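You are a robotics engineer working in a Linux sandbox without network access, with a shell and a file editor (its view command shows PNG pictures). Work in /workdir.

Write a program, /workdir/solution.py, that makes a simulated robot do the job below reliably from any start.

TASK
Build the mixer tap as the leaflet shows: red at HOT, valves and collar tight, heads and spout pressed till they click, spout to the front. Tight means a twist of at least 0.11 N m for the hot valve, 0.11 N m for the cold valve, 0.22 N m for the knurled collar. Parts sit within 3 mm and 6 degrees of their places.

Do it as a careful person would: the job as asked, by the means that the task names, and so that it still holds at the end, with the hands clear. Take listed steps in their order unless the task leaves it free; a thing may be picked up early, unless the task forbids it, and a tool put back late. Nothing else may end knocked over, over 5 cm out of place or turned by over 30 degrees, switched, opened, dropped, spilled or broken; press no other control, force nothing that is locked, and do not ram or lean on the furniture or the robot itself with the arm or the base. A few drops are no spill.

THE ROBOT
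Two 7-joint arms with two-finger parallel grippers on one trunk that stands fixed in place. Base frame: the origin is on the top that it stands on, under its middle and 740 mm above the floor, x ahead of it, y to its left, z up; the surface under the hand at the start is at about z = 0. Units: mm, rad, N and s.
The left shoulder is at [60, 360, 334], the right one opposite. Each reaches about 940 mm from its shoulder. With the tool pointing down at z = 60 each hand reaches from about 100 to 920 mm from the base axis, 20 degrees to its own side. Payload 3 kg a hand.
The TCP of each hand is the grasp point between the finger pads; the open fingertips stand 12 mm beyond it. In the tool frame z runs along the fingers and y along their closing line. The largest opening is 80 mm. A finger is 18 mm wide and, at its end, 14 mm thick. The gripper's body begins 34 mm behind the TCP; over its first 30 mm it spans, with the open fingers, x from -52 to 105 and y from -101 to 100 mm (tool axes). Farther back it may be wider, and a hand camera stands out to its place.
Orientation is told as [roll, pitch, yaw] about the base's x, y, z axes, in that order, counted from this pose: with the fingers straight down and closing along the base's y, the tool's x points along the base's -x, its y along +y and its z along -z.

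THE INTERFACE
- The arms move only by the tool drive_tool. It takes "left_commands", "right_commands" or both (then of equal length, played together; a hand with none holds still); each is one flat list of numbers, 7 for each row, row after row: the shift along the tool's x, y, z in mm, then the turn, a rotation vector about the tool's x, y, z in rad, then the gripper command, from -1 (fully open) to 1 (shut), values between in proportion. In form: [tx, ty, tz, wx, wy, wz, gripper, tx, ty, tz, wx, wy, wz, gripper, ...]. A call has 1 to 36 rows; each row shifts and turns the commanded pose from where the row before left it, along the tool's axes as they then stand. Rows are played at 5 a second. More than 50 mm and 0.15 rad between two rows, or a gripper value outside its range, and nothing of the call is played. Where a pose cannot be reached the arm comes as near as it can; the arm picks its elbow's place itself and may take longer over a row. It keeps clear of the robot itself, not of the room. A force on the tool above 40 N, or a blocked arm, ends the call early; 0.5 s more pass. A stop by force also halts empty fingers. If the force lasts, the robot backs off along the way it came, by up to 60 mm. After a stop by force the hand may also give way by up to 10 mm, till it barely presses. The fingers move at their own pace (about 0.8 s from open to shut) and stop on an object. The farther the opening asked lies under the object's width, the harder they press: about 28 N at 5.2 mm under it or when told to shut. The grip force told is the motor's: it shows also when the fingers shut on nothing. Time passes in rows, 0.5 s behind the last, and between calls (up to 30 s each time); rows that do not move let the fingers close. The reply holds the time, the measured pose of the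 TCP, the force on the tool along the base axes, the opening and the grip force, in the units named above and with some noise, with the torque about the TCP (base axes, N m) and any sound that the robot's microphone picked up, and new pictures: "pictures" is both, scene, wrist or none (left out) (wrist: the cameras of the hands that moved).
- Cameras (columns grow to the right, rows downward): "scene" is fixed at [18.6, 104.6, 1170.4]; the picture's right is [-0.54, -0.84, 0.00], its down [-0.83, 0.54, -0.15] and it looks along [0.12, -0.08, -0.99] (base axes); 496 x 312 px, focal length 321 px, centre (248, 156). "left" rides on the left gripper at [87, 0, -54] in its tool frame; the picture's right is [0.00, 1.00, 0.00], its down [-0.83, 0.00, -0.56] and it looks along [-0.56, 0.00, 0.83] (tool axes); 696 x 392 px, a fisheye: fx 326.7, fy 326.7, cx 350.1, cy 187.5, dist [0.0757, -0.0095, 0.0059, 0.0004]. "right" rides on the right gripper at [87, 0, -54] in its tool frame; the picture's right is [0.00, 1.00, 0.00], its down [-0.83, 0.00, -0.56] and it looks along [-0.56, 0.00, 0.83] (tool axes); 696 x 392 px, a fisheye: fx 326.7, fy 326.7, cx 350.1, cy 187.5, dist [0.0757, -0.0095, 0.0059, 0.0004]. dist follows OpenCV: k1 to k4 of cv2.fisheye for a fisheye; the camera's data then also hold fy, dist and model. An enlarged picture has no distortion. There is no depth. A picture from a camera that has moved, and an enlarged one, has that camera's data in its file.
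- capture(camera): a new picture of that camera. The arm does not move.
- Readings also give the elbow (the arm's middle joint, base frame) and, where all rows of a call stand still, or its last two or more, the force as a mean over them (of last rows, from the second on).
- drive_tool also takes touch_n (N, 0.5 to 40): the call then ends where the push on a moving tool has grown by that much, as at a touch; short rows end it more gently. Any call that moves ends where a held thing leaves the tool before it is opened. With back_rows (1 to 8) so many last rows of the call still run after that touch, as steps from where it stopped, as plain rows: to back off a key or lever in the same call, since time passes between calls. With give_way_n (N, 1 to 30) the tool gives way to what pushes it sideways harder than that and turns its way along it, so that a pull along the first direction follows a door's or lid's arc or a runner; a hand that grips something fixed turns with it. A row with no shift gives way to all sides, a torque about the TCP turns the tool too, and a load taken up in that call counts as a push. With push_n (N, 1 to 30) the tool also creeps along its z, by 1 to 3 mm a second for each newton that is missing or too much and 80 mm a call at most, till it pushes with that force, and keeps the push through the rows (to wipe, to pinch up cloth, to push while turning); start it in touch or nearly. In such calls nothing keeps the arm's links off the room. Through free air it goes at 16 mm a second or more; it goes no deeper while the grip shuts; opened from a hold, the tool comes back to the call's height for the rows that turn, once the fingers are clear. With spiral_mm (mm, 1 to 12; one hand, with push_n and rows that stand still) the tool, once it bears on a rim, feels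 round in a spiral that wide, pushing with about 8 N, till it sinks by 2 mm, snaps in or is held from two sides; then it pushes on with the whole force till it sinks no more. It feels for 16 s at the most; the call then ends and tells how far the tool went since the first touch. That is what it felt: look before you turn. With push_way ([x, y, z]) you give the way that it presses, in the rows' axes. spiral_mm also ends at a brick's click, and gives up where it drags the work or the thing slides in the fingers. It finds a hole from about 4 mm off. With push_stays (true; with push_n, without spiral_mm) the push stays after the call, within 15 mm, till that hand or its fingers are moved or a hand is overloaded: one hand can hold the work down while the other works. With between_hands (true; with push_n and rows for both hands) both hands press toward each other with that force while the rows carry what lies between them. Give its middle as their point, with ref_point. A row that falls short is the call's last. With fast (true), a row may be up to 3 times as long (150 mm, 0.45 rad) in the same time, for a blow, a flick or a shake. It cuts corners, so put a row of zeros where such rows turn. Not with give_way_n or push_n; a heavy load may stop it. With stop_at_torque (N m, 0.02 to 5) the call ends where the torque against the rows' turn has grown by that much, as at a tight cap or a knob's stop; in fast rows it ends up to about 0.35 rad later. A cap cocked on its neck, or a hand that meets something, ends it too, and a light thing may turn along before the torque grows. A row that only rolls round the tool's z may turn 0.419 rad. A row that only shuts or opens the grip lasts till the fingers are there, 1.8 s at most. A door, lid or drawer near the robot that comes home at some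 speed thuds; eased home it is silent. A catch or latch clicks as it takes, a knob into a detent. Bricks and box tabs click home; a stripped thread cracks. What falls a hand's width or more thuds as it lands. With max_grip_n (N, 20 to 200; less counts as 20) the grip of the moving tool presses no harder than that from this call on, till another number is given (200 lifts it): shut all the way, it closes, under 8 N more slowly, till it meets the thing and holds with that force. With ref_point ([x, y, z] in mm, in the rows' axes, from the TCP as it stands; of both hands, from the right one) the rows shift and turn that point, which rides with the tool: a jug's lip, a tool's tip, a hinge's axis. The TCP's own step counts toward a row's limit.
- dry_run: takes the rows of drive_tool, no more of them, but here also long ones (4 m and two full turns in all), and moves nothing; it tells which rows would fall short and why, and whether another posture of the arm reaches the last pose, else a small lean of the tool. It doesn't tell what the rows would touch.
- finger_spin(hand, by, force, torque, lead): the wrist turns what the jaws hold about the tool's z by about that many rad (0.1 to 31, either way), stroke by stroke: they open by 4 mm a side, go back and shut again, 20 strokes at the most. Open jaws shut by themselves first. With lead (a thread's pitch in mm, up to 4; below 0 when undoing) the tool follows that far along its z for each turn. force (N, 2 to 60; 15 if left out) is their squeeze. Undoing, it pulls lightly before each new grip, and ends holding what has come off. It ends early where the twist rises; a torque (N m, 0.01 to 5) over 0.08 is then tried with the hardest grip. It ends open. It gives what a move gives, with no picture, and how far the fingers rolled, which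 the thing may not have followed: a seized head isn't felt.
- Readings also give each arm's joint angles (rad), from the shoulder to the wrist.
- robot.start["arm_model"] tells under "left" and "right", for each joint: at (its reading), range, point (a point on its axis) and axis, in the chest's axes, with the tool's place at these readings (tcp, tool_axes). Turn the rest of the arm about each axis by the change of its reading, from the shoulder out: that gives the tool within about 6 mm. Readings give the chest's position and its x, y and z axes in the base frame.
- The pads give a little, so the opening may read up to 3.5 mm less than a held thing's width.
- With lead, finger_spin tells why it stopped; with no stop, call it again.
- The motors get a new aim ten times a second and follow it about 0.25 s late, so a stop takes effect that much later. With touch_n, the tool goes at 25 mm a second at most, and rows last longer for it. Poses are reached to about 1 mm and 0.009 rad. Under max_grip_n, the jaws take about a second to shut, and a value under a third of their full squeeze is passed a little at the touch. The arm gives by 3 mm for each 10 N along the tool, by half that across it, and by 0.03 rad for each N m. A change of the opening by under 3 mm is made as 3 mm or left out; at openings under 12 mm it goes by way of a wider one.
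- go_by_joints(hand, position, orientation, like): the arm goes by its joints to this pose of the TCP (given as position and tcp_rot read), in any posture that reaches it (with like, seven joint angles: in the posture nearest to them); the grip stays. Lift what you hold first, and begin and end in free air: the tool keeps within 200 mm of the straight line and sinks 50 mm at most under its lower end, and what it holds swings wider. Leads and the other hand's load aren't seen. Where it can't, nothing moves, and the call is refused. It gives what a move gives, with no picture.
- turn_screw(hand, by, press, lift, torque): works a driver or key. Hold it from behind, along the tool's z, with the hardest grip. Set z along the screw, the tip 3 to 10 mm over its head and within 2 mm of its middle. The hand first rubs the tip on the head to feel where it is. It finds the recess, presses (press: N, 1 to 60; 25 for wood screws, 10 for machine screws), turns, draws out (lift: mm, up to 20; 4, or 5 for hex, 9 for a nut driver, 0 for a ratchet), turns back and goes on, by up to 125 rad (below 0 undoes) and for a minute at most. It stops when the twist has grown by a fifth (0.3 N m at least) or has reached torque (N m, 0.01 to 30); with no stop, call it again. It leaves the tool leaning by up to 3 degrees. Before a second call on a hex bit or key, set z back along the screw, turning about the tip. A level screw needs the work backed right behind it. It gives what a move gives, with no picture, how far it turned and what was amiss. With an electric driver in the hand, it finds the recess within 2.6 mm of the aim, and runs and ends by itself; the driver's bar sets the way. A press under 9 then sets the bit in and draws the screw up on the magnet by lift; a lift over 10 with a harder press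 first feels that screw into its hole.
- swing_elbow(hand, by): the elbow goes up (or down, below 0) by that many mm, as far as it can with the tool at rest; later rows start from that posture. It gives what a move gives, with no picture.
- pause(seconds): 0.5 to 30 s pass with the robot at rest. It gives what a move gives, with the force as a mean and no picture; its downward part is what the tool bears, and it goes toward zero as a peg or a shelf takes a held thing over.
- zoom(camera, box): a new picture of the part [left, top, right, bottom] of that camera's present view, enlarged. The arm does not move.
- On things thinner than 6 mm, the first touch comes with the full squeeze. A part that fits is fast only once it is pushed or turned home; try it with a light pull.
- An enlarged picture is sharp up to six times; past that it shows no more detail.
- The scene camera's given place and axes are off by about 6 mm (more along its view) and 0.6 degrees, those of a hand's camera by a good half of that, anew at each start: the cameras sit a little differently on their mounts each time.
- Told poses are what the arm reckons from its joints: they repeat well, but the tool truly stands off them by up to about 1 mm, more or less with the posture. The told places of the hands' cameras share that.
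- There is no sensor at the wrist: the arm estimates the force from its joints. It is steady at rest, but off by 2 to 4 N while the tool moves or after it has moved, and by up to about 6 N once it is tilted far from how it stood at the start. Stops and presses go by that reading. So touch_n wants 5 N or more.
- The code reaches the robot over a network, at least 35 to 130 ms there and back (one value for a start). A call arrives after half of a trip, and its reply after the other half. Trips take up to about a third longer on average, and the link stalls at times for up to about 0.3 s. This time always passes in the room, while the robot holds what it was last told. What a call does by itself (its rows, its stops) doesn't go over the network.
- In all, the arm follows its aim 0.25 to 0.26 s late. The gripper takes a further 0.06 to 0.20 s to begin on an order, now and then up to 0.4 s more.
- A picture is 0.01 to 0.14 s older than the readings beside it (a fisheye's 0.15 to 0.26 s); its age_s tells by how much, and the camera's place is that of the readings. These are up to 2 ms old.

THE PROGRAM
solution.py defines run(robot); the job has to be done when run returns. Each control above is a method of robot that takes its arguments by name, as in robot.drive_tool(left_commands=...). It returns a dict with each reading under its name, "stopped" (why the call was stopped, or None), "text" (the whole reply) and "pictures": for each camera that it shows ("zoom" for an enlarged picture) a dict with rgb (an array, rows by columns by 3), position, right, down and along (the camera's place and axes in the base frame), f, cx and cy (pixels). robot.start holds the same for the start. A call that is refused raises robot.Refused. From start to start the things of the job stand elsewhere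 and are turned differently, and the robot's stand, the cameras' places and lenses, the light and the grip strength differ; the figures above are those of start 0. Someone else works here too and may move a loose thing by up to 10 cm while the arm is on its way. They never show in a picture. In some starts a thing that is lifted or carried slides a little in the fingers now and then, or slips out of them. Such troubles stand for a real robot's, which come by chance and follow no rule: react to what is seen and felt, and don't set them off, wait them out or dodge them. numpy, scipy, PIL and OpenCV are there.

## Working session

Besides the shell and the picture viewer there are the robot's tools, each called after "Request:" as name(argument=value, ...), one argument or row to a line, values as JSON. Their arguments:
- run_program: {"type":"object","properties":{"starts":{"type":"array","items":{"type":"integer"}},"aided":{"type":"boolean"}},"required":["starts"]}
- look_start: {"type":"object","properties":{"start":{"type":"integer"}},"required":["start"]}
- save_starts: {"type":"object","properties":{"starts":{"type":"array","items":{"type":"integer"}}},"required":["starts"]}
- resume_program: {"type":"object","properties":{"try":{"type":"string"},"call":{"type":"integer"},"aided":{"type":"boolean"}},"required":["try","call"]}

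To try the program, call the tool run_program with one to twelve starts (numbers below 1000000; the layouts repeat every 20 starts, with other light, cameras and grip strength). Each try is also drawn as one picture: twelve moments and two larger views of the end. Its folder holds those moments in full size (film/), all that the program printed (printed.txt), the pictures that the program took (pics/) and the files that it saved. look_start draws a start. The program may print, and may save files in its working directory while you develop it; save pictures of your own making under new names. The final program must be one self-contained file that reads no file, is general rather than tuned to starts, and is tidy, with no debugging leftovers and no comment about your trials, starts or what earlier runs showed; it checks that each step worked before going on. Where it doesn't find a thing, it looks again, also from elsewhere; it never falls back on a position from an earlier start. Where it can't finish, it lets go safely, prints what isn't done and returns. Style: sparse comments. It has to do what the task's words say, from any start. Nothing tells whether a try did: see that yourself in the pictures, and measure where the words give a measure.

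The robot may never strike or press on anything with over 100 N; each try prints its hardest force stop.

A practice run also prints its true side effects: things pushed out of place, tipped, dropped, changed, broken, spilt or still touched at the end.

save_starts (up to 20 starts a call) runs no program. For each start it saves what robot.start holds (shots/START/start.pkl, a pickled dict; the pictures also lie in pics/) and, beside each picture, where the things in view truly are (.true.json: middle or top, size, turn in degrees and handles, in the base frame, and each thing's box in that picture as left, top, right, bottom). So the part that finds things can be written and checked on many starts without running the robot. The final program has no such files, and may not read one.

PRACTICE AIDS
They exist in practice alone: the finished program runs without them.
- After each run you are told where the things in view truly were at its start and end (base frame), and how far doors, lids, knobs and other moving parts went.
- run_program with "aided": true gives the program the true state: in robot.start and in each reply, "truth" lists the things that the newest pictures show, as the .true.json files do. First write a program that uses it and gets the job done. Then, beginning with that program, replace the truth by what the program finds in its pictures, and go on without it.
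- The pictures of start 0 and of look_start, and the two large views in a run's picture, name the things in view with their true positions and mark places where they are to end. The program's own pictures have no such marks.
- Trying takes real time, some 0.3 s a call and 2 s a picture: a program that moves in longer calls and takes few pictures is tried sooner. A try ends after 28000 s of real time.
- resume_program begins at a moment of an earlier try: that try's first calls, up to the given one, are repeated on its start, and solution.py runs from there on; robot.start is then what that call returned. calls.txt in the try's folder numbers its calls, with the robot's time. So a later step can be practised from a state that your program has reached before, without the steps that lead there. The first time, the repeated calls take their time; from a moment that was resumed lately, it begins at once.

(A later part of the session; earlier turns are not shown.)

```bash
cd /workdir && cat src/d_arm.py src/e_plan.py
```

```text
# ---------------------------------------------------------------- moving

class Setback(Exception):
    """A step did not work; it may be tried again."""


class Missing(Setback):
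    """A part has to be looked for again."""


def required(result, complaint):
    if result is None:
        raise Setback(complaint)
    return result


class Arm:
    """One arm with its gripper and camera. Both arms share the newest readings."""

    def __init__(self, robot, side, readings):
        self.robot, self.side, self.readings = robot, side, readings
        self.lens = robot.start['pictures'][side]
        self.mount, self.mount_axes = MOUNT, MOUNT_AXES
        self.asked_opening = self.opening
        self.load, self.way_out, self.clicked = None, None, False

    def read(self, name):
        return np.array(self.readings[f'{self.side}_{name}'], float)

    p = property(lambda self: self.read('position'))
    R = property(lambda self: Rotation.from_euler('xyz', self.read('tcp_rot')).as_matrix() @ TOOL_DOWN)
    q = property(lambda self: self.read('joint angles'))
    opening = property(lambda self: float(self.read('grip_width')))

    def tool(self):
        balls = hand_balls(max(self.opening, self.asked_opening))
        return balls if self.load is None else np.vstack([balls, self.load.balls()])

    def call(self, control, **arguments):
        reply = getattr(self.robot, control)(**arguments)
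        self.readings.update(reply)
        self.clicked |= any(line.startswith('heard') and ('snap' in line or 'click' in line) for line in reply['text'].split('\n'))
        if self.load is not None and self.opening < 4:
            load, self.load = self.load, None
            load.part.foot = self.p + self.R @ load.foot
            raise Missing(f'the {load.part.name} slipped out of the fingers')
        return reply

    def drive(self, rows, **options):
        grip = float(np.clip(1 - self.asked_opening / 40, -1, 1))
        commands = [float(v) for row in rows for v in (*row, grip)]
        return self.call('drive_tool', **{self.side + '_commands': commands}, **options)

    def rows_to(self, p, R, step):
        twist = Rotation.from_matrix(self.R.T @ R).as_rotvec()
        shift = p - self.p
        n = int(np.clip(np.ceil(max(np.linalg.norm(shift) / step, np.linalg.norm(twist) / 0.12)), 1, 34))
        return [[*(shift / n @ self.R @ rotation(twist * i / n)), *(twist / n)] for i in range(n)]

    def line(self, p, R, step=20., rest=0, **options):
        return self.drive(self.rows_to(p, R, step) + [[0] * 6] * rest, **options)

    def reach(self, p, R, step=20., **options):
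        """A straight move that has to arrive."""
        reply = self.line(p, R, step, **options)
        if reply['stopped']:
            self.rest(1.)
        if reply['stopped'] or np.linalg.norm(self.p - p) > 5:
            raise Setback(f'the {self.side} hand was held up')

    def withdraw(self):
        if self.way_out is not None:
            self.line(self.way_out, self.R, step=8)
            self.way_out = None

    def settle(self, p, R):
        for _ in range(4):
            if np.linalg.norm((self.p - p) * [1, 1, 0.3]) < 0.5 and Rotation.from_matrix(self.R.T @ R).magnitude() < 0.01:
                break
            self.drive(0.55 * np.array(self.rows_to(p, R, 20.)))

    def in_reach(self, points, R):
        steps = np.diff([self.p, *points], axis=0) @ R
        commands = [float(v) for step in steps for v in (*step, 0, 0, 0, np.clip(1 - self.asked_opening / 40, -1, 1))]
        return 'fall short' not in self.robot.dry_run(**{self.side + '_commands': commands})['text']

    def jump(self, q):
        _, _, p, R = forward(self.side, q)
        reply = self.call('go_by_joints', hand=self.side, position=p.tolist(), like=q.tolist(),
                          orientation=Rotation.from_matrix(R @ TOOL_DOWN).as_euler('xyz').tolist())
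        if reply['stopped']:
            self.rest(1.)
            raise Setback(f'the {self.side} arm was stopped on its way')

    def rest(self, seconds=0.5):
        return self.call('pause', seconds=seconds)

    def set_opening(self, width):
        self.asked_opening = width
        return self.drive([[0] * 6] * 2)

    def camera(self, picture):
        return View(picture, self.p + self.R @ self.mount, self.R @ self.mount_axes)

    def picture(self):
        self.rest()
        return self.camera(self.robot.capture(camera=self.side)['pictures'][self.side])

    def enlarged(self, box):
        return self.robot.zoom(camera=self.side, box=[int(v) for v in box])['pictures']['zoom']

    def close_up(self, point, half):
        """An enlarged picture of at least `half` mm around a point."""
        self.rest()
        whole = self.camera(self.lens)
        px = int(np.clip(half * whole.scale(point), 58, whole.size[1] // 2))
        middle = np.clip(whole.project(point), px, whole.size - px).astype(int)
        return self.camera(self.enlarged([*(middle - px), *(middle + px)]))

    def view_of(self, part, foot, axes):
        return self.close_up(foot + axes[:, 2] * part.height / 2, max(40, 0.6 * part.height))

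    def push_down(self, force, **options):
        return self.drive([[0] * 6] * 10, push_n=force, push_way=(-UP @ self.R).tolist(), **options)

    def calibrate(self):
        self.set_opening(80)
        lens = View(self.lens, MOUNT, MOUNT_AXES)
        columns = lens.project([[5, -50, -4], [5, 50, -4]])[:, 0].astype(int)
        pictures = [self.enlarged([u - 66, lens.size[1] - 132, u + 66, lens.size[1]]) for u in columns]
        mount, axes, share = fit_mount(pictures, self.opening)
        if share > 0.7:
            self.mount, self.mount_axes = mount, axes
        return share > 0.7


# ---------------------------------------------------------------- planning

OTHER = {'left': 'right', 'right': 'left'}
PARKED = [np.array([swing, -0.45, 0, 1.45, 0, 2.0, -0.8]) for swing in (0., -0.8, -1.55)]
SWING = np.array([1, 1, 1, 1, 0.7, 0.7, 0.4])
Grips = namedtuple('Grips', 'p R opening penalty')
Stance = namedtuple('Stance', 'merit arm p R opening hover posture parking')


def alike(q, other):
    return abs(q - other).max() < 0.25


class Room:
    """What stands on the bench, and collision-free ways around it."""

    def __init__(self, arms):
        self.arms = arms
        self.solids = {'unseen': [Solid([600, 0, 0], [450, 1000, 280])]}
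        self.set_walls(np.array([225., 200., 0.]))
        self.random = np.random.default_rng(0)
        self.failed = []

    def set_walls(self, tap):
        """The back wall, its shelf and the side wall, which stand fixed around the tap."""
        self.solids['walls'] = [Solid(at_height(tap, 0) + centre, half) for centre, half in (
            ([745, 0, 500], [200, 2000, 1500]), ([520, 0, 1240], [200, 2000, 500]), ([0, -1090, 500], [2000, 200, 1500]))]

    def thing_gap(self, balls, skip=()):
        flat = balls.reshape(-1, 4)
        low, high = (flat[:, :3] - flat[:, 3:]).min(0) - 60, (flat[:, :3] + flat[:, 3:]).max(0) + 60
        near = [s for name, solids in self.solids.items() if name not in skip for s in solids
                if (s.centre + s.extent > low).all() and (s.centre - s.extent < high).all()]
        return solid_gap(balls, near)

    def gaps(self, side, q, tool, skip=(), others=None):
        """Free room of postures: toward the things, and toward the robot for each posture of the other arm."""
        balls = arm_balls(side, q, tool)
        outer, moving = np.concatenate(balls[3:7], -2), np.concatenate(balls[1:], -2)
        things = np.minimum(self.thing_gap(balls[7], skip), self.thing_gap(outer) - 15)
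        things = np.minimum(things, (outer[..., 2] - outer[..., 3]).min(-1) - 15)
        own = np.minimum.reduce([solid_gap(moving, MAST),
                                 ball_gap(np.concatenate(balls[5:], -2), np.concatenate(balls[:2], -2)),
                                 ball_gap(np.concatenate(balls[6:], -2), balls[2]),
                                 ball_gap(balls[7], balls[5][..., :5, :]) + 8]) - 2
        other = self.arms[OTHER[side]]
        between = [ball_gap(moving, np.vstack(arm_balls(other.side, o, other.tool()))) / 2 - 5
                   for o in ([other.q] if others is None else others)]
        return things, np.minimum(own, between)

    def chain(self, side, points, R, tool, skip=(), roll_room=0.):
        """The best run of neighbouring postures through points: (merit, postures, parking of the other arm)."""
        sets = [postures(side, p, R) for p in points]
        if not all(len(s) for s in sets):
            return None
        run = [sets[0]]
        for s in sets[1:]:
            run.append(s[((run[-1][:, None] - s) ** 2).sum(-1).argmin(1)])
        run = np.stack(run, 1)
        lengths = np.linalg.norm(np.diff(points, axis=0), axis=1)
        swerve = (abs(np.diff(run, axis=1)).max(-1) / (0.15 + lengths / 110)).max(-1, initial=0)
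        margin = joint_margin(run).min(1)
        roll = np.minimum(run[..., 6] - JOINT_RANGE[6, 0], JOINT_RANGE[6, 1] - run[..., 6]).min(1)
        elbow = forward(side, run[:, 0])[0][3][:, 2]
        merit = (1.5 * np.sqrt(np.minimum(margin / 0.3, 1)) - 1.5 - np.maximum(swerve - 0.4, 0)
                 - np.maximum(480 - elbow, 0) / 400 - 0.12 * abs(run[:, 0, [2, 4]]).sum(1) - 0.05 * abs(run[:, 0, 6] + 0.8))
        order = [i for i in np.argsort(-merit) if swerve[i] < 1 and margin[i] > 0.03 and roll[i] > roll_room][:24]
        if not order:
            return None
        other = self.arms[OTHER[side]]
        parkings = [other.q] if self.arms[side].load else [
            q for q in PARKED if self.thing_gap(np.vstack(arm_balls(other.side, q, other.tool())[3:])) > 20]
        things, robot = self.gaps(side, run[order], tool, skip, parkings)
        robot = np.minimum(robot.min(-1), 25)
        things, free = things.min(-1), robot.max(0)
        merit = np.where((things > 1) & (free > 0.5), merit[order] + 0.6 * np.log(np.maximum(free, 0.5) / 25), -np.inf)
        i = merit.argmax()
        if merit[i] == -np.inf:
            return None
        return merit[i], run[order[i]], parkings[np.argmax(robot[:, i] * [1 if alike(q, other.q) else 0.7 for q in parkings])]

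    def stance(self, arms, grips, rise, skip=(), sweep=0., watched=None):
        """The best of the arms and grips to work in, coming straight from `rise` away; or None."""
        tools, hovers = hand_balls(grips.opening), grips.p + rise
        hands = np.concatenate([placed(tools, grips.p + share * rise, grips.R) for share in (0, 0.15, 0.4, 0.7, 1)]
                               + [placed(tools, grips.p, grips.R @ turn(2, sweep * k / 4)) for k in range(-4, 5) if sweep], -2)
        things, robot = self.thing_gap(hands, skip), solid_gap(hands, MAST + COLUMNS) - 2
        order = np.flatnonzero((things > 1.5) & (robot > 0.5) & ((hands[..., 2] - hands[..., 3]).min(-1) > 0.5))
        merits = 0.5 * np.log(np.minimum(things[order] / 12, 1)) - grips.penalty[order]
        if watched is not None and len(order):
            merits -= 2 * self.hidden_share((hovers + grips.R @ MOUNT)[order], watched, skip)
        hopes = merits + 0.6 * np.log(np.minimum(robot[order] / 25, 1))
        best = None
        for hope, merit, i in sorted(zip(hopes, merits, order), reverse=True)[:150]:
            for arm in arms:
                doubt = sum(failed.arm is arm and np.linalg.norm(failed.p - grips.p[i]) < 15
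                            and np.linalg.norm(failed.R - grips.R[i]) < 0.3 for failed in self.failed)
                found = (best is None or hope - doubt > best.merit + 0.1) and self.chain(
                    arm.side, [hovers[i], grips.p[i]], grips.R[i], tools[i], skip, sweep)
                if found and (best is None or merit - doubt + found[0] > best.merit):
                    best = Stance(merit - doubt + found[0], arm, *(v[i] for v in grips[:3]), hovers[i], found[1][0], found[2])
        return best

    def hidden_share(self, eyes, points, skip):
        lines = np.linspace(points, eyes[:, None], 25, axis=2)[:, :, 1:]
        return (self.thing_gap(np.concatenate([lines, 0 * lines[..., :1]], -1), skip) < 0).mean(1)

    def take_up(self, stance):
        other = self.arms[OTHER[stance.arm.side]]
        if not alike(other.q, stance.parking):
            if not any(alike(stance.arm.q, q) for q in PARKED) and any(alike(other.q, q) for q in PARKED):
                self.travel(stance.arm, PARKED[0])
            self.travel(other, stance.parking)
        self.travel(stance.arm, stance.posture)

    def way(self, arm, goal, margin):
        """Postures that lead to the goal by straight joint moves: the direct way, bent until it keeps clear."""
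        tool, ends = arm.tool(), np.array([arm.q, goal])

        def free(q):
            things, robot = self.gaps(arm.side, q, tool)
            hand = placed(tool, *forward(arm.side, q)[2:])
            return np.stack([things, (hand[..., 2] - hand[..., 3]).min(-1), 2 * robot[0], 200 * joint_margin(q)], -1)

        def lack(q, share=1.):
            away = abs(q[..., None, :] - ends).max(-1)[..., None]
            wanted = np.minimum(margin, (at_ends + 60 * away).min(-2))
            return np.maximum(np.minimum(wanted, share * wanted) - free(q), 0)

        def clear(a, b, share):
            return not lack(np.linspace(a, b, int(np.linalg.norm((b - a) * SWING) / 0.03) + 2), share).any()

        def corners(x):
            return np.vstack([ends[0], x.reshape(-1, 7), ends[1]])

        def cost(x):
            return np.r_[lack(blend @ corners(x)).ravel(), strides @ corners(x).ravel()]

        def slopes(x):
            nudged = lack((blend @ corners(x))[:, None] + 1e-3 * np.eye(8, 7, -1))
            rise = np.einsum('njk,nc->nkcj', (nudged[:, 1:] - nudged[:, :1]) / 1e-3, blend)
            return np.vstack([rise.reshape(-1, 42), strides])[:, 7:-7]

        at_ends = free(ends) - 2
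        if clear(*ends, 0.8):
            return [goal]
        blend = np.maximum(1 - abs(np.linspace(0, 5, 41)[1:-1, None] - np.arange(6)), 0)
        strides = 12 * np.kron(np.diff(np.eye(6), axis=0), np.diag(SWING))
        direct, arch = np.linspace(*ends, 6)[1:-1], np.array([[0.7], [1], [1], [0.7]])
        for attempt in range(12):
            guess = direct + arch * (attempt % 3 + 1) / 3 * (PARKED[0] - direct) * [attempt % 2, 1, 1, 1, 1, 1, 0]
            guess += arch * self.random.normal(0, 0.05 * attempt, 7)
            path = list(corners(least_squares(cost, guess.ravel(), slopes, ftol=0.01, max_nfev=40).x))
            if all(clear(a, b, 0.5) for a, b in zip(path, path[1:])):
                for i in range(4, 0, -1):
                    if clear(path[i - 1], path[i + 1], 0.8):
                        del path[i]
                return path[1:]
        return None

    def travel(self, arm, goal):
        for margin, hop in ((40, 1.1), (25, 0.6), (55, 0.4), (14, 0.3)):
            try:
                for q in self.way(arm, goal, margin) or []:
                    for step in np.linspace(arm.q, q, int((abs(q - arm.q) * SWING).max() / hop) + 2)[1:]:
                        arm.jump(step)
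            except arm.robot.Refused:
                continue
            _, _, p, R = forward(arm.side, goal)
            if np.linalg.norm(arm.p - p) < 8 and np.linalg.norm(arm.R - R) < 0.1:
                return
        raise Setback(f'no free way for the {arm.side} arm')

    def park(self, arm):
        if not any(alike(arm.q, q) for q in PARKED):
            self.travel(arm, PARKED[0])
```

```bash
cd /workdir && cat src/f_parts.py
```

```text
# ---------------------------------------------------------------- the parts

HOVER = 65.
PLAIN, COLOURED, BRASS = (0, 0), (1, 0), (0, 1)
ROUND = np.arange(48) * np.pi / 24
NEAR = np.linspace(-1.3, 1.3, 20)
FAR = NEAR + np.pi


def upright(x):
    return at_height(x, 0), np.eye(3)


def grips_at(spot, yaw, tilt, opening, penalty=0., lean=0., aside=0.):
    """Holds with the fingertips just clear of the bench; a positive tilt raises the camera's side."""
    yaw, tilt, opening, penalty, lean, aside = np.broadcast_arrays(np.atleast_1d(yaw), tilt, opening, penalty, lean, aside)
    R = turn(2, yaw) @ TOOL_DOWN @ turn(0, lean) @ turn(1, tilt)
    p = spot + aside[:, None] * R[..., 0]
    lowest = 2 + 9 * abs(R[:, 2, 0]) + (opening / 2 + 14) * abs(R[:, 2, 1]) + 12 * abs(R[:, 2, 2])
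    return Grips(p + R[..., 2] * (np.maximum(lowest - p[:, 2], 0) / R[:, 2, 2])[:, None], R, opening, penalty)


def round_marks(eye, rings, sides=()):
    """Edge points, tangents and signs of a turned thing, as seen from a point in its own axes.

    A ring is (height, radius, sign, arc); its sign is +1 if dark inside, -1 if light inside and 0 if faint.
    A side is (low, high, radius).
    """
    z, radius, sign, angle = np.hstack([np.broadcast_arrays(*ring) for ring in rings] + [
        np.broadcast_arrays(np.linspace(low, high, 10), r, -1, way * np.arccos(min(r / np.hypot(*eye[:2]), 1)))
        for low, high, r in sides for way in (1, -1)])
    angle = angle + np.arctan2(eye[1], eye[0])
    tangents = heading(angle + np.where(sign < 0, -1, 1) * np.pi / 2)
    tangents[len(z) - 20 * len(sides):] = UP
    return radius[:, None] * heading(angle) + np.outer(z, UP), tangents, sign


class Shape:
    """Something round that is known by its edges."""
    least_contrast = 0.15
    rings = sides = ()

    def __init__(self, *rings):
        self.rings = rings

    def marks(self, eye):
        return round_marks(eye, self.rings, self.sides)

    def image(self, view):
        return view.shades()

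    def trace(self, view, pose, guess, spread, search, strict=False):
        """Fits the edges of the thing at pose(x) to a picture; gives a score (0 to 1), its foot and its axes."""
        foot, axes = pose(guess)
        marks = self.marks((view.position - foot) @ axes)
        used = marks[2] != 0 if strict else view.shows(view.project(foot + marks[0] @ axes.T))
        if used.sum() < 20:
            return 0., foot, axes
        points, tangents, signs = (m[used] for m in marks)
        image, either_way, px = self.image(view), (signs <= 0) & (not strict), view.scale(foot + axes @ points.mean(0))

        def outline(x):
            foot, axes = pose(x)
            return view.edge(foot + points @ axes.T, tangents @ axes.T)

        x, share = find_outline(image, outline, guess, np.array(spread, float), px, search, either_way)
        uv, normals = outline(x)
        contrast = np.median(rise(image, uv, max(0.8 * px, 1.5) * normals, either_way)[signs != 0])
        return share * np.clip(contrast / self.least_contrast, 0, 1) ** 3, *pose(x)


class Part(Shape):
    """A part of the tap. Its foot meets the tap at the height `entry`, is let go at `rest` and ends at `home`."""
    sections = ()
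    width = grip_height = entry = rest = home = twist = target = None
    clicks = False
    lift = 18

    def __init__(self, name, seat, colour=None):
        self.name, self.seat, self.colour = name, seat, colour
        self.foot, self.axes = None, np.eye(3)
        self.height = self.sections[-1][1]

    @property
    def middle(self):
        return self.foot + self.axes[:, 2] * self.height / 2

    @property
    def stands(self):
        return self.axes[2, 2] > 0.8

    def solids(self):
        return [Solid(self.foot + self.axes[:, 2] * (low + high) / 2, [radius + 0.5, (high - low) / 2], self.axes, barrel=True)
                for low, high, radius, _ in self.sections]

    def balls(self):
        return np.array([[0, 0, (low + high) / 2, np.hypot(radius, (high - low) / 2)] for low, high, radius, _ in self.sections])

    def grips(self):
        """Groups of grips that hold the part alike, the best first."""
        return [grips_at(self.foot + self.grip_height * UP, ROUND, tilt, self.width + 14, 2 * abs(tilt))
                for tilt in (0, 0.3, -0.3, 0.6)]

    def approach(self, R):
        """Where the open hand comes from."""
        return HOVER * unit(UP - R[..., 2])

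    def awkward_grips(self, random, count=8000):
        """All sorts of holds, good enough to move the part to a better spot."""
        yaw, tilt, lean, rise, aside = random.uniform([0, -0.7, -1, 0, -2], [2 * np.pi, 0.9, 1, 7, 2], (count, 5)).T
        lean = 0.3 * lean ** 3
        return grips_at(self.foot + np.outer(self.grip_height + rise, UP), yaw, tilt, self.width + 9 + 20 * abs(lean),
                        abs(tilt) + 5 * abs(lean) + rise / 8 + abs(aside) / 8, lean, aside)

    def rests(self, view, pixel):
        """The ways it may rest at a spot of a picture: (pose, guesses, spread) for each."""
        return [(upright, [view.on_level(pixel, self.height - 2)[:2]], [3, 3])]

    def identify(self, view, pixel):
        return max((self.fit(view, *rest) for rest in self.rests(view, pixel)), key=lambda fit: fit[0])

    def fit(self, view, pose, guesses, spread):
        return self.trace(view, pose, guesses[0], spread, 7, strict=True)

    def shifted(self, x):
        swing = turn(2, x[2])
        return self.middle + at_height(x, 0) + swing @ (self.foot - self.middle), swing @ self.axes

    def refit(self, view):
        return self.trace(view, self.shifted, np.zeros(3), [3, 3, 0.1], 7)


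class ColouredPart(Part):
    """A part that is found by comparing a drawing of its coloured sections with the picture."""

    def refit(self, view):
        return self.fit(view, self.shifted, [np.zeros(3)], [3, 3, 0.1])

    def shown(self, axes):
        return self.sections

    def drawn(self, view, foot, axes, frame):
        canvas = np.zeros((240, 240, 2), np.float32)
        level = (view.position - foot) @ axes[:, 2]
        for low, high, radius, paint in sorted(self.shown(axes), key=lambda s: -max(s[0] - level, level - s[1])):
            rims = np.vstack([radius * heading(ROUND) + z * UP for z in (low, high)])
            corners = np.clip(view.project(foot + rims @ axes.T) * frame[0, 0] + frame[:, 2], -2000, 2000)
            cv2.fillConvexPoly(canvas, cv2.convexHull(np.int32(corners * 16)), paint, shift=4)
        return canvas

    def fit(self, view, pose, guesses, spread):
        foot, axes = pose(np.mean(guesses, 0))
        middle = foot + axes[:, 2] * self.height / 2
        k = 3 / view.scale(middle)
        frame = np.column_stack([k * np.eye(2), 120 - k * view.project(middle)])
        layers = np.dstack([view.tint(self.colour) - 0.42, view.tint('brass') - 0.62])
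        seen = np.clip(4 * cv2.warpAffine(blur(layers, 0.5 / k), frame, (240, 240), borderValue=(-1, -1)) + 0.5, 0, 1)
        weights = np.float32([1, 0.3 * any(s[3] == BRASS for s in self.sections)])

        def misses(x, sigma):
            difference = (self.drawn(view, *pose(x), frame) - seen) * weights
            return blur(cv2.resize(difference, (80, 80), interpolation=cv2.INTER_AREA), sigma).ravel()

        def refined(guess):
            x = np.array(guess, float)
            for sigma in (3.5, 3.5, 2, 2, 1, 1, 0.6, 0.6, 0.6):
                steps = np.diag(spread) * 0.1 * max(sigma, 1)
                slopes = np.stack([misses(x + d, sigma) - misses(x - d, sigma) for d in steps], 1) / (0.2 * max(sigma, 1))
                x -= spread * np.linalg.solve(slopes.T @ slopes + np.eye(len(x)), slopes.T @ misses(x, sigma) + (x - guess) / spread)
            return x

        starts = sorted(guesses, key=lambda x: np.linalg.norm(misses(x, 2)))[:3]
        best = min(map(refined, starts), key=lambda x: np.linalg.norm(misses(x, 0.6)))
        pair = self.drawn(view, *pose(best), frame)[..., 0], seen[..., 0]
        return float(np.minimum(*pair).sum() / (np.maximum(*pair).sum() + 1)), *pose(best)


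class Valve(ColouredPart):
    sections = ((0, 10, 8.6, COLOURED), (10, 18, 8.6, BRASS), (18, 29, 11.5, BRASS), (29, 34.4, 9.1, COLOURED),
                (34.4, 58, 4, BRASS))
    width, grip_height = 24, 32
    entry, rest, home, twist = 102, 90, 84, 0.4
    target = Shape((100.6, 9.8, 1, ROUND))

    def marks(self, eye):
        rings = [(0, 8.4, -1, NEAR if eye[2] > 0 else FAR), (10.2, 8.8, -1, NEAR), (34.7, 9, -1, FAR if eye[2] > 35 else NEAR)]
        return round_marks(eye, rings + [(29, 9.1, -1, NEAR)] * bool(eye[2] > 29), [(1, 8, 8.6), (30, 34, 9.1)])

    def image(self, view):
        return view.tint(self.colour)

    def shown(self, axes):
        return self.sections[2:] if axes[2, 2] > 0.8 else self.sections

    @property
    def bearing(self):
        return np.arctan2(self.axes[1, 2], self.axes[0, 2])

    def grips(self):
        if self.stands:
            return super().grips()
        return [grips_at(self.foot + 26.5 * self.axes[:, 2], self.bearing, tilt, 38, 0.75 - tilt) for tilt in (0.75, 0.6)]

    def awkward_grips(self, random, count=8000):
        if self.stands:
            return super().awkward_grips(random, count)
        holds = np.array([(0, 24, 0, 33), (0.2, 5, 0, 26), (0.3, 16, 0, 33), (0.3, 32, 0, 33), (0.5, 29, np.pi / 2, 67), (1.2, 49, 0, 18)])
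        penalty, along, across, opening = random.choice(holds, count).T
        tilt, skew, aside = random.uniform([-0.6, -1, -6.5], [0.8, 1, 6.5], (count, 3)).T
        skew = np.where(across == 0, 0.4 * skew ** 3, 0.1 * skew)
        yaw = self.bearing + across + skew + np.pi * random.integers(2, size=count)
        return grips_at(self.foot + np.outer(along, self.axes[:, 2]), yaw, tilt, opening + 15 * abs(skew),
                        penalty + abs(tilt) + 3 * abs(skew) + abs(aside) / 10, aside=aside)

    @staticmethod
    def lying(x):
        return at_height(x, 11.3) - 20 * heading(x[2]), turn(2, x[2]) @ turn(1, np.pi / 2)

    def rests(self, view, pixel):
        spot = view.on_level(pixel, 14)
        return [(lambda x: (at_height(x, 4), np.eye(3)), [view.on_level(pixel, 40)[:2]], [3, 3]),
                (self.lying, [at_height(spot + along * heading(a), a) for a in ROUND[::2] for along in (-14, 0, 14)], [3, 3, 0.2])]


class Head(ColouredPart):
    sections = ((0, 21.5, 20.6, PLAIN), (21.5, 26.3, 20.6, COLOURED), (26.3, 29.5, 15, COLOURED), (29.5, 32, 7, COLOURED))
    rings = ((21.6, 21, -1, NEAR), (26.8, 20.6, 0, NEAR), (0, 17.5, 0, NEAR), (27.2, 20, -1, FAR))
    width, grip_height = 42, 19
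    entry, rest, home, clicks = 142, 126.3, 126.3, True


class Shroud(Part):
    sections = ((0, 5, 22.3, PLAIN), (5, 43, 20, PLAIN))
    rings = ((43.4, 6.82, 1, ROUND), (0.5, 22.3, 0, NEAR))
    least_contrast = 0.6
    width, grip_height = 40, 38
    entry, rest, home = 142, 82, 82


class Bush(Part):
    sections = ((0, 22, 12.7, PLAIN), (22, 25, 15.65, PLAIN))
    rings = ((25, 11.05, 1, ROUND), (25, 15.65, -1, ROUND), (0.6, 12.7, 0, NEAR))
    width, grip_height = 31, 29
    entry, rest, home = 112, 97, 90
    target = Shape((112, 14, 1, ROUND), (112, 15, -1, FAR))


class Collar(Part):
    sections = ((0, 20, 21.5, PLAIN),)
    rings = ((20.3, 12., 1, ROUND), (20.3, 19.1, -1, ROUND))
    width, grip_height = 43, 19
    entry, rest, home, twist = 115, 105.3, 99.1, 0.5
    target = Shape((115, 11.05, 1, ROUND), (115, 15.65, -1, ROUND))


class Spout(Part):
    """Its own x axis points to the outlet."""
    sections = ((0, 36, 10, PLAIN), (36, 42, 14, PLAIN), (42, 155, 10, PLAIN))
    rings = ((40, 14, -1, ROUND),)
    width, grip_height, lift = 20, 150, 45
    entry, rest, home, clicks = 119, 84, 84, True
    target = Shape((119.3, 12., 1, ROUND), (119.3, 19.1, -1, ROUND))

    @staticmethod
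    def bend(angles):
        return np.stack([60 - 60 * np.cos(angles), 0 * angles, 155 + 60 * np.sin(angles)], -1)

    def line(self):
        return np.vstack([np.outer(np.arange(50, 155, 5), UP), self.bend(np.linspace(0, np.pi, 38)), [[120, 0, 150], [120, 0, 145]]])

    def balls(self):
        centres = np.vstack([np.outer([10, 25, 39], UP), self.line()[::3], [[120, 0, 127]]])
        return np.column_stack([centres, np.full(len(centres), 13.)])

    def solids(self):
        corners = np.vstack([[0, 0, 10], self.bend(np.linspace(0, np.pi, 7)), [120, 0, 125]]) @ self.axes.T + self.foot
        return [rod(a, b, 14) for a, b in zip(corners, corners[1:])]

    def grips(self):
        holds = [grips_at(self.grip_height * UP, np.pi + swing, 0.7, 44, penalty)
                 for swing, penalty in ((1.05, 0), (-1.05, 0), (0.6, 0.4), (-0.6, 0.4), (0, 0.9))]
        return [hold._replace(p=self.foot + hold.p @ self.axes.T, R=self.axes @ hold.R) for hold in holds]

    def approach(self, R):
        return R[..., 2] * [-170, -170, -60]

    def marks(self, eye):
        centres = self.line()
        along = unit(np.gradient(centres, axis=0))
        across = 10 * unit(np.cross(centres - eye, along))
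        tube = np.vstack([centres + across, centres - across]), np.vstack([along, along]), np.zeros(2 * len(centres))
        marks = [np.concatenate(pair) for pair in zip(tube, super().marks(eye))]
        sight, offsets = unit(eye - marks[0])[:, None], centres - marks[0][:, None]
        beside = offsets - sight * np.maximum((offsets * sight).sum(-1, keepdims=True), 0)
        return [m[np.linalg.norm(beside, axis=-1).min(1) > 9.6] for m in marks]

    def refit(self, view):
        def pose(x):
            return self.foot + at_height(x, 0), rotation(x[2:]) @ self.axes

        return self.trace(view, pose, np.zeros(5), [3, 3, 0.01, 0.01, 0.06], 8)


class Load:
    """A part in the fingers; foot and axes are in the tool frame."""

    def __init__(self, part, p, R):
        self.part = part
        self.foot, self.axes = (part.foot - p) @ R, R.T @ part.axes
        self.seen = None

    def balls(self):
        return placed(self.part.balls(), self.foot, self.axes)

    def tool_pose(self, foot, axes):
        R = axes @ self.axes.T
        return foot - R @ self.foot, R

    def grips(self, foot, axes, opening):
        return Grips(*self.tool_pose(foot, axes), np.full(len(axes), opening), np.zeros(len(axes)))

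    def centre(self):
        """Closing fingers push the part to their middle."""
        self.foot[1] -= (self.foot + self.axes[:, 2] * self.part.height / 2)[1]

    def look(self, arm):
        """The turn about the closing line and the shift of the part in the fingers, as the camera sees them."""
        def pose(x):
            swing = turn(1, x[3])
            return arm.p + arm.R @ (swing @ self.foot + x[:3]), arm.R @ swing @ self.axes

        view = arm.view_of(self.part, *pose(np.zeros(4)))
        score, foot, axes = self.part.trace(view, pose, np.zeros(4), [2, 0.5, 2, 0.1], 5)
        return score, (foot - arm.p) @ arm.R, arm.R.T @ axes
```

```bash
cd /workdir && cat src/h_bench.py src/i_handling.py
```

```text
# ---------------------------------------------------------------- knowing the bench

OUTLOOKS = [[(x, side * y, z) for side in (1, -1) for y in ys] for x, ys, z in (
    (290, (110, 330, 540), 520), (210, (10, 190, 520), 480), (380, (30, 230, 450), 480))]
HOT, MIDDLE, COLD = 90, 0, -90
Sighting = namedtuple('Sighting', 'score kind foot axes')


class Bench:
    """Where the tap, its holders and the loose parts are."""

    def __init__(self, room, parts):
        self.room, self.loose = room, list(parts)
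        self.centre = self.axes = self.bare = None
        self.measured = {}

    def seat(self, along):
        """A seat's axis as measured, or else reckoned from those that are."""
        centres = [spot - self.axes[:, 1] * known for known, spot in self.measured.items()] or [self.centre]
        return self.measured.get(along, np.mean(centres, 0) + self.axes[:, 1] * along)

    def note(self, part, foot, axes):
        part.foot, part.axes = foot, axes
        self.room.solids[part.name] = part.solids()

    def look_down(self, eye):
        arm = self.room.arms['left' if eye[1] > 0 else 'right']
        stance = self.room.stance([arm], grips_at(np.add(eye, [40., 0, -90]), 0, 0.6, 80), 0 * UP)
        if stance is None:
            return arm, None
        self.room.take_up(stance)
        arm.set_opening(80)
        return arm, without_hand(arm.picture())

    @staticmethod
    def matched(parts, sightings, least):
        """The best sighting of each part that has one."""
        found = {}
        for sighting in sorted(sightings, key=lambda s: -s.score):
            takers = [part for part in parts if (type(part), part.colour) == sighting.kind and part not in found]
            if takers and sighting.score > least and all(flat_distance(sighting.foot, s.foot) > 18 for s in found.values()):
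                found[takers[0]] = sighting
        return found

    def inspect(self, arm, view, parts, sightings):
        """Adds to the sightings what enlarged pictures of the view's likely spots show."""
        known = [part.middle for part in self.loose if part not in parts and part.foot is not None]
        for colour, point in likely_spots(view, (abs(GRID[..., 1] - view.position[1]) < 260) & (GRID[..., 0] < 620)):
            sure = self.matched(parts, sightings, 0.72)
            kinds = {(type(part), colour): part for part in parts if part.colour == colour and part not in sure}
            if kinds and all(flat_distance(point, spot) > 18 for spot in known + [s.foot for s in sure.values()]):
                close = arm.close_up(point, 50)
                fits = [(*part.identify(close, close.project(point)), kind) for kind, part in kinds.items()]
                score, foot, axes, kind = max(fits, key=lambda fit: fit[0])
                if score > 0.5:
                    sightings.append(Sighting(score - flat_distance(foot, view.position) / 2000, kind, foot, axes))

    def search(self, parts, rounds):
        """Looks for parts from one round of outlooks after another; yields the views so far and what is still missing."""
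        views, sightings = [], []
        for outlooks in rounds:
            for eye in outlooks:
                arm, view = self.look_down(eye)
                if view is not None:
                    views.append(view)
                    self.inspect(arm, view, parts, sightings)
            found = self.matched(parts, sightings, 0)
            for part, sighting in found.items():
                self.note(part, sighting.foot, sighting.axes)
            yield views, [part for part in parts if part not in found]

    def find_again(self, part):
        x, y = (290, 0) if part.foot is None else part.middle[:2]
        nearby = [(np.clip(x + dx, 210, 420), np.clip(y + dy, -600, 600), 480) for dx, dy in ((0, 0), (-70, 90), (70, -90))]
        others = sorted(sum(OUTLOOKS, []), key=lambda eye: abs(eye[1] - y))
        if all(missing for _, missing in self.search([part], [[eye] for eye in nearby + others])):
            raise Missing(f'the {part.name} was not found')

    def find_fittings(self, views, spout):
        score, centre, angle = find_tap(views)
        if score < 0.55:
            return False
        clear = GRID[..., 0] < centre[0] + 220
        rack = find_holder(views, (25, 57.5), RACK_TOP, clear)
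        block = find_holder(views, (30, 30), BLOCK_TOP, clear & (np.linalg.norm(GRID - rack[1], axis=-1) > 90))
        leaflet = find_leaflet(views, centre)
        if min(rack[0], block[0], leaflet[0]) < 0.35:
            return False
        self.set_fittings((centre, angle), rack[1:], block[1:], leaflet[1:])
        self.bare = blur(abs(agreed(views, greyness, 0, 1)), 15) < 0.2
        self.note(spout, block[1] + 3 * UP, turn(2, find_outlet(views, block[1] + 3 * UP)) @ turn(1, 0.035))
        return True

    def set_fittings(self, tap, rack, block, leaflet):
        def box(place, half_x, half_y, top):
            return Solid(place[0], [half_x, half_y, top], turn(2, place[1]))

        self.centre, self.axes = tap[0], turn(2, tap[1])
        self.room.set_walls(self.centre)
        self.room.solids.pop('unseen', None)
        slope = turn(2, leaflet[1]) @ turn(1, -0.94)
        self.room.solids.update(
            deck=[box(tap, 66, 161, DECK_TOP), box(tap, 30, 120, PLATE_TOP), box(tap, 11, 179, 3)],
            seats=[Solid(self.seat(along), [radius, top], barrel=True) for along, radius, top in
                   ((HOT, 15, 102), (MIDDLE, 17, 112), (COLD, 15, 102))],
            rack=[box(rack, 26, 59, RACK_TOP), box(rack, 11, 77, 3)],
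            block=[box(block, 31, 31, BLOCK_TOP), box(block, 11, 49, 3)],
            leaflet=[Solid(leaflet[0] + slope @ [164, 0, -30], [168, 220, 36], slope)])

    def survey(self):
        spout = next(part for part in self.loose if isinstance(part, Spout))
        for views, missing in self.search([part for part in self.loose if part is not spout], OUTLOOKS):
            if (self.centre is not None or self.find_fittings(views, spout)) and not missing:
                break
        if self.centre is None:
            raise Setback('the tap and its holders were not found')


# ---------------------------------------------------------------- fetching

Plan = namedtuple('Plan', 'merit pick')


class Handler:
    """Takes parts from the bench and brings them over their places."""

    def __init__(self, room, bench):
        self.room, self.bench, self.arms = room, bench, list(room.arms.values())

    def pick_stance(self, arms, part, grips, sweep=0.):
        rim = part.middle + 8 * UP + 12 * heading(ROUND[::6])
        return self.room.stance(arms, grips, part.approach(grips.R), [part.name], sweep, rim)

    def place_stance(self, arm, load):
        part = load.part
        axes = (self.bench.axes @ turn(2, [np.pi])) if isinstance(part, Spout) else turn(2, ROUND[::2])
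        grips = load.grips(self.bench.seat(part.seat) + part.rest * UP, axes, part.width + 14)
        return self.room.stance([arm], grips, (part.entry + 48 - part.rest) * UP, [part.name, 'seats'])

    def plan(self, part):
        """The best way to take a part so that it can be fitted without a new grip; or None."""
        best = None
        for grips in part.grips():
            for arm in self.arms:
                hopeless = best is not None and -grips.penalty[0] < best.merit
                pick = None if hopeless else self.pick_stance([arm], part, grips)
                place = pick and self.place_stance(arm, Load(part, pick.p, pick.R))
                if place and (best is None or pick.merit + place.merit > best.merit):
                    best = Plan(pick.merit + place.merit, pick)
        return best

    def look_closely(self, arm, part):
        score, foot, axes = part.refit(arm.view_of(part, part.foot, part.axes))
        note('look', part.name, score, foot, foot - part.foot, axes[:, 0], axes[:, 2])
        if score < 0.45:
            raise Missing(f'the {part.name} is not where it was')
        self.bench.note(part, foot, axes)

    def descend(self, stance, p, R):
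        """Goes down to a pose near the stance's own, feeling for anything in the way."""
        arm, hover = stance.arm, p + stance.hover - stance.p
        self.room.failed.append(stance)
        arm.reach(hover, R)
        if not arm.in_reach([(hover + p) / 2, p], R):
            raise Setback(f'the {arm.side} arm falls short')
        arm.way_out = hover
        if arm.line(p, R, step=5, touch_n=10)['stopped'] or np.linalg.norm(arm.p - p) > 4:
            raise Setback(f'the {arm.side} hand met something')
        self.room.failed.pop()
        arm.settle(p, R)

    def take(self, part, stance):
        arm, hold = stance.arm, Load(part, stance.p, stance.R)
        arm.set_opening(stance.opening)
        self.room.take_up(stance)
        self.look_closely(arm, part)
        p, R = hold.tool_pose(part.foot, part.axes)
        if self.room.thing_gap(placed(arm.tool(), p, R), [part.name]) < 0:
            raise Setback(f'no room at the {part.name}')
        self.descend(stance, p, R)
        arm.set_opening(0)
        if arm.opening < 5:
            raise Missing(f'the fingers missed the {part.name}')
        arm.load = Load(part, arm.p, arm.R)
        arm.load.centre()
        del self.room.solids[part.name]
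        self.check_hold(arm)
        arm.reach(arm.p + part.lift * UP, arm.R, step=6)
        arm.withdraw()
        return arm

    def check_hold(self, arm):
        load = arm.load
        score, foot, axes = load.look(arm)
        note('hold', score, foot - load.foot, Rotation.from_matrix(axes @ load.axes.T).as_rotvec()[1] * 57.3, truly(arm))

    def let_go(self, arm):
        load, arm.load = arm.load, None
        self.bench.note(load.part, arm.p + arm.R @ load.foot, arm.R @ load.axes)
        arm.set_opening(min(arm.opening + 16, 80))
        if isinstance(load.part, Spout):
            arm.way_out = arm.p + load.part.approach(arm.R) / 2
        arm.withdraw()

    def free_spots(self, part):
        """Bare spots of the bench in easy reach, the roomiest first."""
        spots = GRID[::20, ::20][self.bench.bare[::20, ::20]]
        spots = spots[(abs(spots[:, 0] - 410) < 130) & (abs(spots[:, 1]) < 620)]
        room = self.room.thing_gap(np.column_stack([spots + 110 * UP, np.full(len(spots), 110.)])[:, None], [part.name])
        merit = np.minimum(room, 30) - np.linalg.norm(spots - part.foot, axis=1) / 30
        return spots[[i for i in np.argsort(-merit) if room[i] > 10]]

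    def spare_place(self, arm, load):
        """A stance in which to put a part down where it can be taken well; or None."""
        part = load.part
        for spot in self.free_spots(part)[:24:3]:
            for swings in [ROUND[::2]] if part.stands else ROUND[::6, None]:
                axes = turn(2, swings) @ part.axes
                feet = at_height(spot, part.middle[2]) - axes[..., 2] * part.height / 2
                stance = self.room.stance([arm], load.grips(feet, axes, 80), HOVER * UP, [part.name])
                if stance and stance.merit > -1.5:
                    moved = copy(part)
                    moved.foot, moved.axes = stance.p + stance.R @ load.foot, stance.R @ load.axes
                    plan = self.plan(moved)
                    if plan and plan.merit > -2:
                        return stance
        return None

    def put_down(self, stance):
        arm = stance.arm
        self.room.take_up(stance)
        self.descend(stance, stance.p + 8 * UP, stance.R)
        arm.line(stance.p - 6 * UP, stance.R, step=1.5, touch_n=6)
        self.let_go(arm)

    def move_out(self, part, least=-np.inf):
        """Moves a part that lies badly to a free spot, if there is a hold with more than that merit."""
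        pick = self.pick_stance(self.arms, part, part.awkward_grips(self.room.random))
        note('move_out', part.name, pick and pick.merit)
        if not pick or pick.merit < least or not self.spare_place(pick.arm, Load(part, pick.p, pick.R)):
            return False
        arm = self.take(part, pick)
        self.put_down(required(self.spare_place(arm, arm.load), f'no free spot for the {part.name}'))
        return True

    def fetch(self, part):
        plan = self.plan(part)
        note('=====', part.name, plan and plan.merit)
        if (plan is None or plan.merit < -2.5) and self.move_out(part, plan.merit + 1.5 if plan else -np.inf):
            plan = self.plan(part)
        return self.take(part, required(plan, f'no hand can get at the {part.name}').pick)

    def bring(self, arm):
        """Carries the held part over its seat."""
        stance = required(self.place_stance(arm, arm.load), f'the {arm.load.part.name} cannot be brought to its seat')
        self.room.take_up(stance)
        self.check_hold(arm)
        return stance
```

```bash
cd /workdir && cat src/j_job.py dev/wrap.py dev/mk.sh dev/mkres.sh dev/res.py dev/lg.py
```

```text
# ---------------------------------------------------------------- building

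FINGERTIP = 12.
PITCH = 2.


class Builder:
    """The leaflet's steps, each checked and tried again after a setback."""

    def __init__(self, robot):
        readings = dict(robot.start)
        self.robot = robot
        self.room = Room({side: Arm(robot, side, readings) for side in OTHER})
        self.arms = list(self.room.arms.values())
        self.stages = [[Valve('hot valve', HOT, 'red'), Valve('cold valve', COLD, 'blue')],
                       [Shroud('hot shroud', HOT), Shroud('cold shroud', COLD)],
                       [Head('hot head', HOT, 'red'), Head('cold head', COLD, 'blue')],
                       [Bush('bush', MIDDLE)], [Collar('collar', MIDDLE)], [Spout('spout', MIDDLE)]]
        self.undone = sum(self.stages, [])
        self.bench = Bench(self.room, self.undone)
        self.hands = Handler(self.room, self.bench)

    def aim(self, arm, part):
        """The seat's axis, measured from where the hand stands if it shows a clear rim."""
        spot = self.bench.seat(part.seat)
        if part.target is not None:
            doubt = 4 if isinstance(part, Valve) else 0.8
            score, found, _ = part.target.trace(arm.close_up(spot + part.entry * UP, 30), upright, spot[:2], [doubt] * 2, 2 * doubt)
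            note('aim', score, found, found - spot)
            if score > 0.5 and flat_distance(found, spot) < 2.5 * doubt:
                spot = self.bench.measured[part.seat] = found
        return spot

    def insert(self, stance):
        arm, load, part = stance.arm, stance.arm.load, stance.arm.load.part

        def proud():
            note('foot', arm.p + arm.R @ load.foot)
            return (arm.p + arm.R @ load.foot)[2] - part.rest

        p, R = load.tool_pose(self.aim(arm, part) + (part.entry + 5) * UP, stance.R @ load.axes)
        self.hands.descend(stance, p, R)
        arm.way_out, arm.clicked = stance.hover, False
        arm.line(p - (part.entry + 6 - part.rest) * UP, R, step=2, touch_n=6)
        if proud() > (part.entry - part.rest - 5 if part.clicks else 2.5):
            arm.push_down(10, spiral_mm=4)
        if part.clicks:
            for _ in range(3):
                if not arm.clicked and proud() < part.entry - part.rest - 3:
                    arm.push_down(30, give_way_n=3)
        if not (arm.clicked if part.clicks else proud() < 2.5):
            raise Setback(f'the {part.name} did not go home')
        proud()
        self.bench.loose.remove(part)
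        self.hands.let_go(arm)

    def stand_over(self, part, sweep=0.):
        grips = grips_at(self.bench.seat(part.seat) + (part.home + part.grip_height + 2) * UP, ROUND, 0, part.width + 10)
        stance = required(self.room.stance(self.arms, grips, HOVER * UP, [part.name, 'seats'], sweep), f'no room over the {part.name}')
        stance.arm.set_opening(stance.opening)
        self.room.take_up(stance)
        return stance

    def feel_height(self, stance, part):
        """The height of a fitted part's foot, from a light touch on its top."""
        arm, offset = stance.arm, part.height + FINGERTIP
        arm.set_opening(1)
        self.hands.descend(stance._replace(hover=stance.p), at_height(stance.p, arm.p[2]), stance.R)
        arm.way_out = stance.hover
        arm.line(at_height(stance.p, part.home + offset - 4), stance.R, step=2, touch_n=7)
        height = arm.p[2] - offset
        arm.withdraw()
        note('felt', part.name, height)
        return height

    def tighten(self, part):
        sweep = np.pi / 6
        stance = self.stand_over(part, sweep)
        arm, height = stance.arm, self.feel_height(stance, part)
        arm.set_opening(stance.opening)
        self.hands.descend(stance, stance.p + (height - part.home) * UP, stance.R)
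        for stroke in range(30):
            lowered = max(height - part.home - stroke * PITCH * sweep / np.pi, 0)
            arm.reach(stance.p + lowered * UP, stance.R @ turn(2, -sweep))
            arm.set_opening(0)
            stopped = arm.drive([[0, 0, PITCH * sweep / np.pi / 10, 0, 0, sweep / 5]] * 10, stop_at_torque=part.twist)['stopped']
            arm.set_opening(stance.opening)
            if stopped:
                break
        note('strokes', stroke)
        arm.reach(arm.p, stance.R)
        arm.withdraw()
        height = self.feel_height(stance, part)
        self.bench.note(part, self.bench.seat(part.seat) + height * UP, np.eye(3))

    def fit(self, part):
        if part in self.bench.loose:
            holder = next((arm for arm in self.arms if arm.load), None)
            if holder is None and part.name not in self.room.solids:
                self.bench.find_again(part)
            self.insert(self.hands.bring(holder or self.hands.fetch(part)))
        if part.twist:
            self.tighten(part)
        if isinstance(part, Bush):
            self.bench.note(part, self.bench.seat(part.seat) + self.feel_height(self.stand_over(part), part) * UP, np.eye(3))
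        done(self, part)
        self.undone.remove(part)

    def back_off(self):
        for arm in self.arms:
            if arm.load is None and arm.asked_opening < 5:
                arm.set_opening(min(arm.opening + 14, 80))
            arm.withdraw()

    def persist(self, step, part=None):
        for tries_left in range(2, -1, -1):
            try:
                self.back_off()
                return step(part) if part else step()
            except (Setback, self.robot.Refused) as setback:
                note('SETBACK', setback)
                if isinstance(setback, Missing):
                    self.room.solids.pop(part.name, None)
                if not tries_left:
                    raise

    def build(self):
        for arm in self.arms:
            arm.calibrate()
        self.persist(self.bench.survey)
        for stage in self.stages:
            for part in sorted(stage, key=lambda part: not part.stands):
                self.persist(self.fit, part)

    def finish(self):
        self.back_off()
        for arm in self.arms:
            self.room.park(arm)


def run(robot):
    builder = Builder(robot)
    try:
        builder.build()
    except (Setback, robot.Refused) as setback:
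        print(f'Stopped: {setback}. Not fitted: {", ".join(part.name for part in builder.undone)}.')
    builder.finish()


import pickle as _pk, sys as _sys, time as _time, os as _os
np.set_printoptions(precision=2, suppress=True, linewidth=170)
_log = open('log.txt', 'w'); _views = []
def note(*a):
    print('   #', *[round(float(x), 2) if isinstance(x, (float, np.floating)) else x for x in a], file=_log, flush=True)
_print = print
def print(*a, **k):
    _print(*a, **k)
    if 'file' not in k: _print('   >>', *a, file=_log, flush=True)
class _Spy:
    def __init__(s, robot): s.robot = robot; s.start = robot.start; s.Refused = robot.Refused; s.n = 0; s.truth = None
    def __getattr__(s, name):
        def call(**kw):
            side = kw.get('hand') or kw.get('camera') or ('left' if 'left_commands' in kw else 'right' if 'right_commands' in kw else None)
            f = _sys._getframe(1); who = []
            while f and f.f_code.co_name != 'run':
                if f.f_code.co_name not in ('call', 'drive', 'enlarged', '_saving_fit', 'persist', 'fit', 'build'): who.append(f.f_code.co_name)
                f = f.f_back
            args = {k: (len(v) // 7 if k.endswith('commands') else np.round(v, 2).tolist()) for k, v in kw.items() if k not in ('hand', 'camera', 'position', 'orientation', 'box', 'like', 'pictures')}
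            head = f"{s.n + 1} {'<'.join(who[:3])} {name[:5]} {(side or ' ')[0]} {args if name in ('finger_spin',) or len(args) > 1 else ''}"
            try: r = getattr(s.robot, name)(**kw)
            except s.robot.Refused as e:
                s.n += 1; _print(head, 'REFUSED', e, np.round(kw.get('like', 0), 2), file=_log, flush=True); raise
            s.n += 1
            if r.get('truth') and r['pictures']: s.truth = r['truth']
            extra = [x[:400] for x in r['text'].split('\n') if not x.startswith(('left_', 'right_', 'chest', 'time_s', 'left joints', 'right joints', 'head pan', 'stops so far', 'taken')) and 'times; it has' not in x]
            if name == 'pause' and not extra: return r
            if side and side + '_position' in r:
                g = lambda k: r[side + '_' + k]
                _print(head, r['time_s'], g('position'), g('tcp_rot'), 'F', g('contact_force'), 'Tz', g('torque')[2], 'w', g('grip_width'), 'q', np.round(g('joint angles'), 2), *extra, file=_log, flush=True)
            else: _print(head, *extra, file=_log, flush=True)
            return r
        return call
def _thing(robot, part, near):
    t = robot.truth; t = t['things'] if isinstance(t, dict) else t
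    t = [x for x in t or [] if x['name'].split()[-1] == part.name.split()[-1]]
    return min(t, key=lambda x: np.linalg.norm(np.array(x['centre']) - near)) if t else None
def truly(arm):
    load = arm.load; c = arm.p + arm.R @ (load.foot + load.axes @ ([61, 0, 112] if isinstance(load.part, Spout) else load.part.height / 2 * UP)); x = _thing(arm.robot, load.part, c)
    return '' if x is None else f"TRUE off {((x['centre'] - c) @ arm.R).round(1)} tilt {x['tilt']} vs {np.degrees(np.arccos(min(1, (arm.R @ load.axes)[2, 2]))):.0f}"
def done(builder, part):
    arm = min(builder.arms, key=lambda a: a.p[2]); arm.view_of(part, part.foot, part.axes); x = _thing(arm.robot, part, part.middle)
    note('DONE', part.name, part.foot, x and (x['centre'], x['yaw'], x['tilt'], x['foot_top_z']))
_fit = Builder.fit
def _saving_fit(self, part):
    b = self.bench
    if not any(a.load for a in self.arms):
        _pk.dump(dict(parts={p.name: (p.foot, p.axes) for p in sum(self.stages, [])}, mounts={a.side: (a.mount, a.mount_axes) for a in self.arms}, bench=(b.centre, b.axes, b.measured), bare=b.bare[::20, ::20],
                  solids={k: [(s.centre, s.half, s.axes, s.radius, s.barrel) for s in v] for k, v in self.room.solids.items()}, loose=[p.name for p in b.loose], undone=[part.name] + [p.name for p in self.undone if p is not part]), open(f'state_{self.robot.n}.pkl', 'wb'))
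    return _fit(self, part)
Builder.fit = _saving_fit
_run = run
def run(robot):
    spy = _Spy(robot); camera = Arm.camera; _os.makedirs('views', exist_ok=True)
    def saving(self, picture):
        v = camera(self, picture)
        if picture is not self.lens:
            _views.append(dict(v.__dict__, rgb=cv2.imencode('.jpg', picture['rgb'][..., ::-1], [1, 96, cv2.IMWRITE_JPEG_SAMPLING_FACTOR, cv2.IMWRITE_JPEG_SAMPLING_FACTOR_444])[1], call=spy.n, side=self.side, tool_p=self.p, tool_R=self.R, load=self.load and (self.load.part.name, self.load.foot.copy(), self.load.axes.copy()), opening=self.opening, truth=spy.truth,
                               who=[_sys._getframe(i).f_code.co_name for i in (2, 3, 4)], qs={k: self.readings[k + '_joint angles'] for k in OTHER}))
        return v
    Arm.camera = saving
    try: _run(spy)
    finally:
        _pk.dump(_views, open('views.pkl', 'wb')); note('cpu', _time.process_time())
cd /workdir; cat src/[a-z]_*.py $@ dev/wrap.py > solution.py
# mkres.sh RUN CALL : build a solution that resumes from state_CALL.pkl
cd /workdir; python -c "print('STATE =',open('runs/$1/state_$2.pkl','rb').read())" > tmp/state.py; sh dev/mk.sh tmp/state.py dev/res.py $3

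def _resumed_build(self):
    import pickle
    st = pickle.loads(STATE)
    parts = {p.name: p for p in self.undone}
    for n, (f, a) in st['parts'].items(): parts[n].foot, parts[n].axes = f, a
    for arm in self.arms: arm.mount, arm.mount_axes = st['mounts'][arm.side]
    self.room.solids = {k: [Solid(*s) for s in v] for k, v in st['solids'].items()}
    b = self.bench; b.centre, b.axes, b.measured = st['bench']; b.bare = np.kron(st['bare'], np.ones((20, 20), bool))[:GRID.shape[0], :GRID.shape[1]]
    b.loose = [parts[n] for n in st['loose']]; self.undone = [parts[n] for n in st['undone']]
    for part in list(self.undone): self.persist(self.fit, part)
Builder.build = _resumed_build
import re,sys,glob
L=open(glob.glob('/workdir/runs/*'+sys.argv[1]+'/log.txt')[0]).read().split('\n')
a=sys.argv[2] if len(sys.argv)>2 else '.'; b=sys.argv[3] if len(sys.argv)>3 else 'zzzz'
i=[k for k,l in enumerate(L) if re.search(a,l)][0] if not a.startswith('-') else int(a)
for n,l in enumerate(L[i:]):
    if n and re.search(b,l): break
    if re.match(r'\d+ (jump|close_up|picture|in_reach|settle|calibrate)',l) and not re.search('REFUSED|sound|stopped|short',l): continue
    l=re.sub(r' q \[[^]]*\]','',l); l=re.sub(r'\] \[[^]]*\] F','] F',l); l=re.sub("'(left|right)_commands'",'n',l); l=re.sub(r", 'push_way': \[[^]]*\]",'',l)
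    l=re.sub(r'\(\w+ hand\): the force on the tool changed by as much as was asked.*?tool got',r'TOUCH',l)
    print(l.replace(' drive','').replace("'",'')[:330])
```

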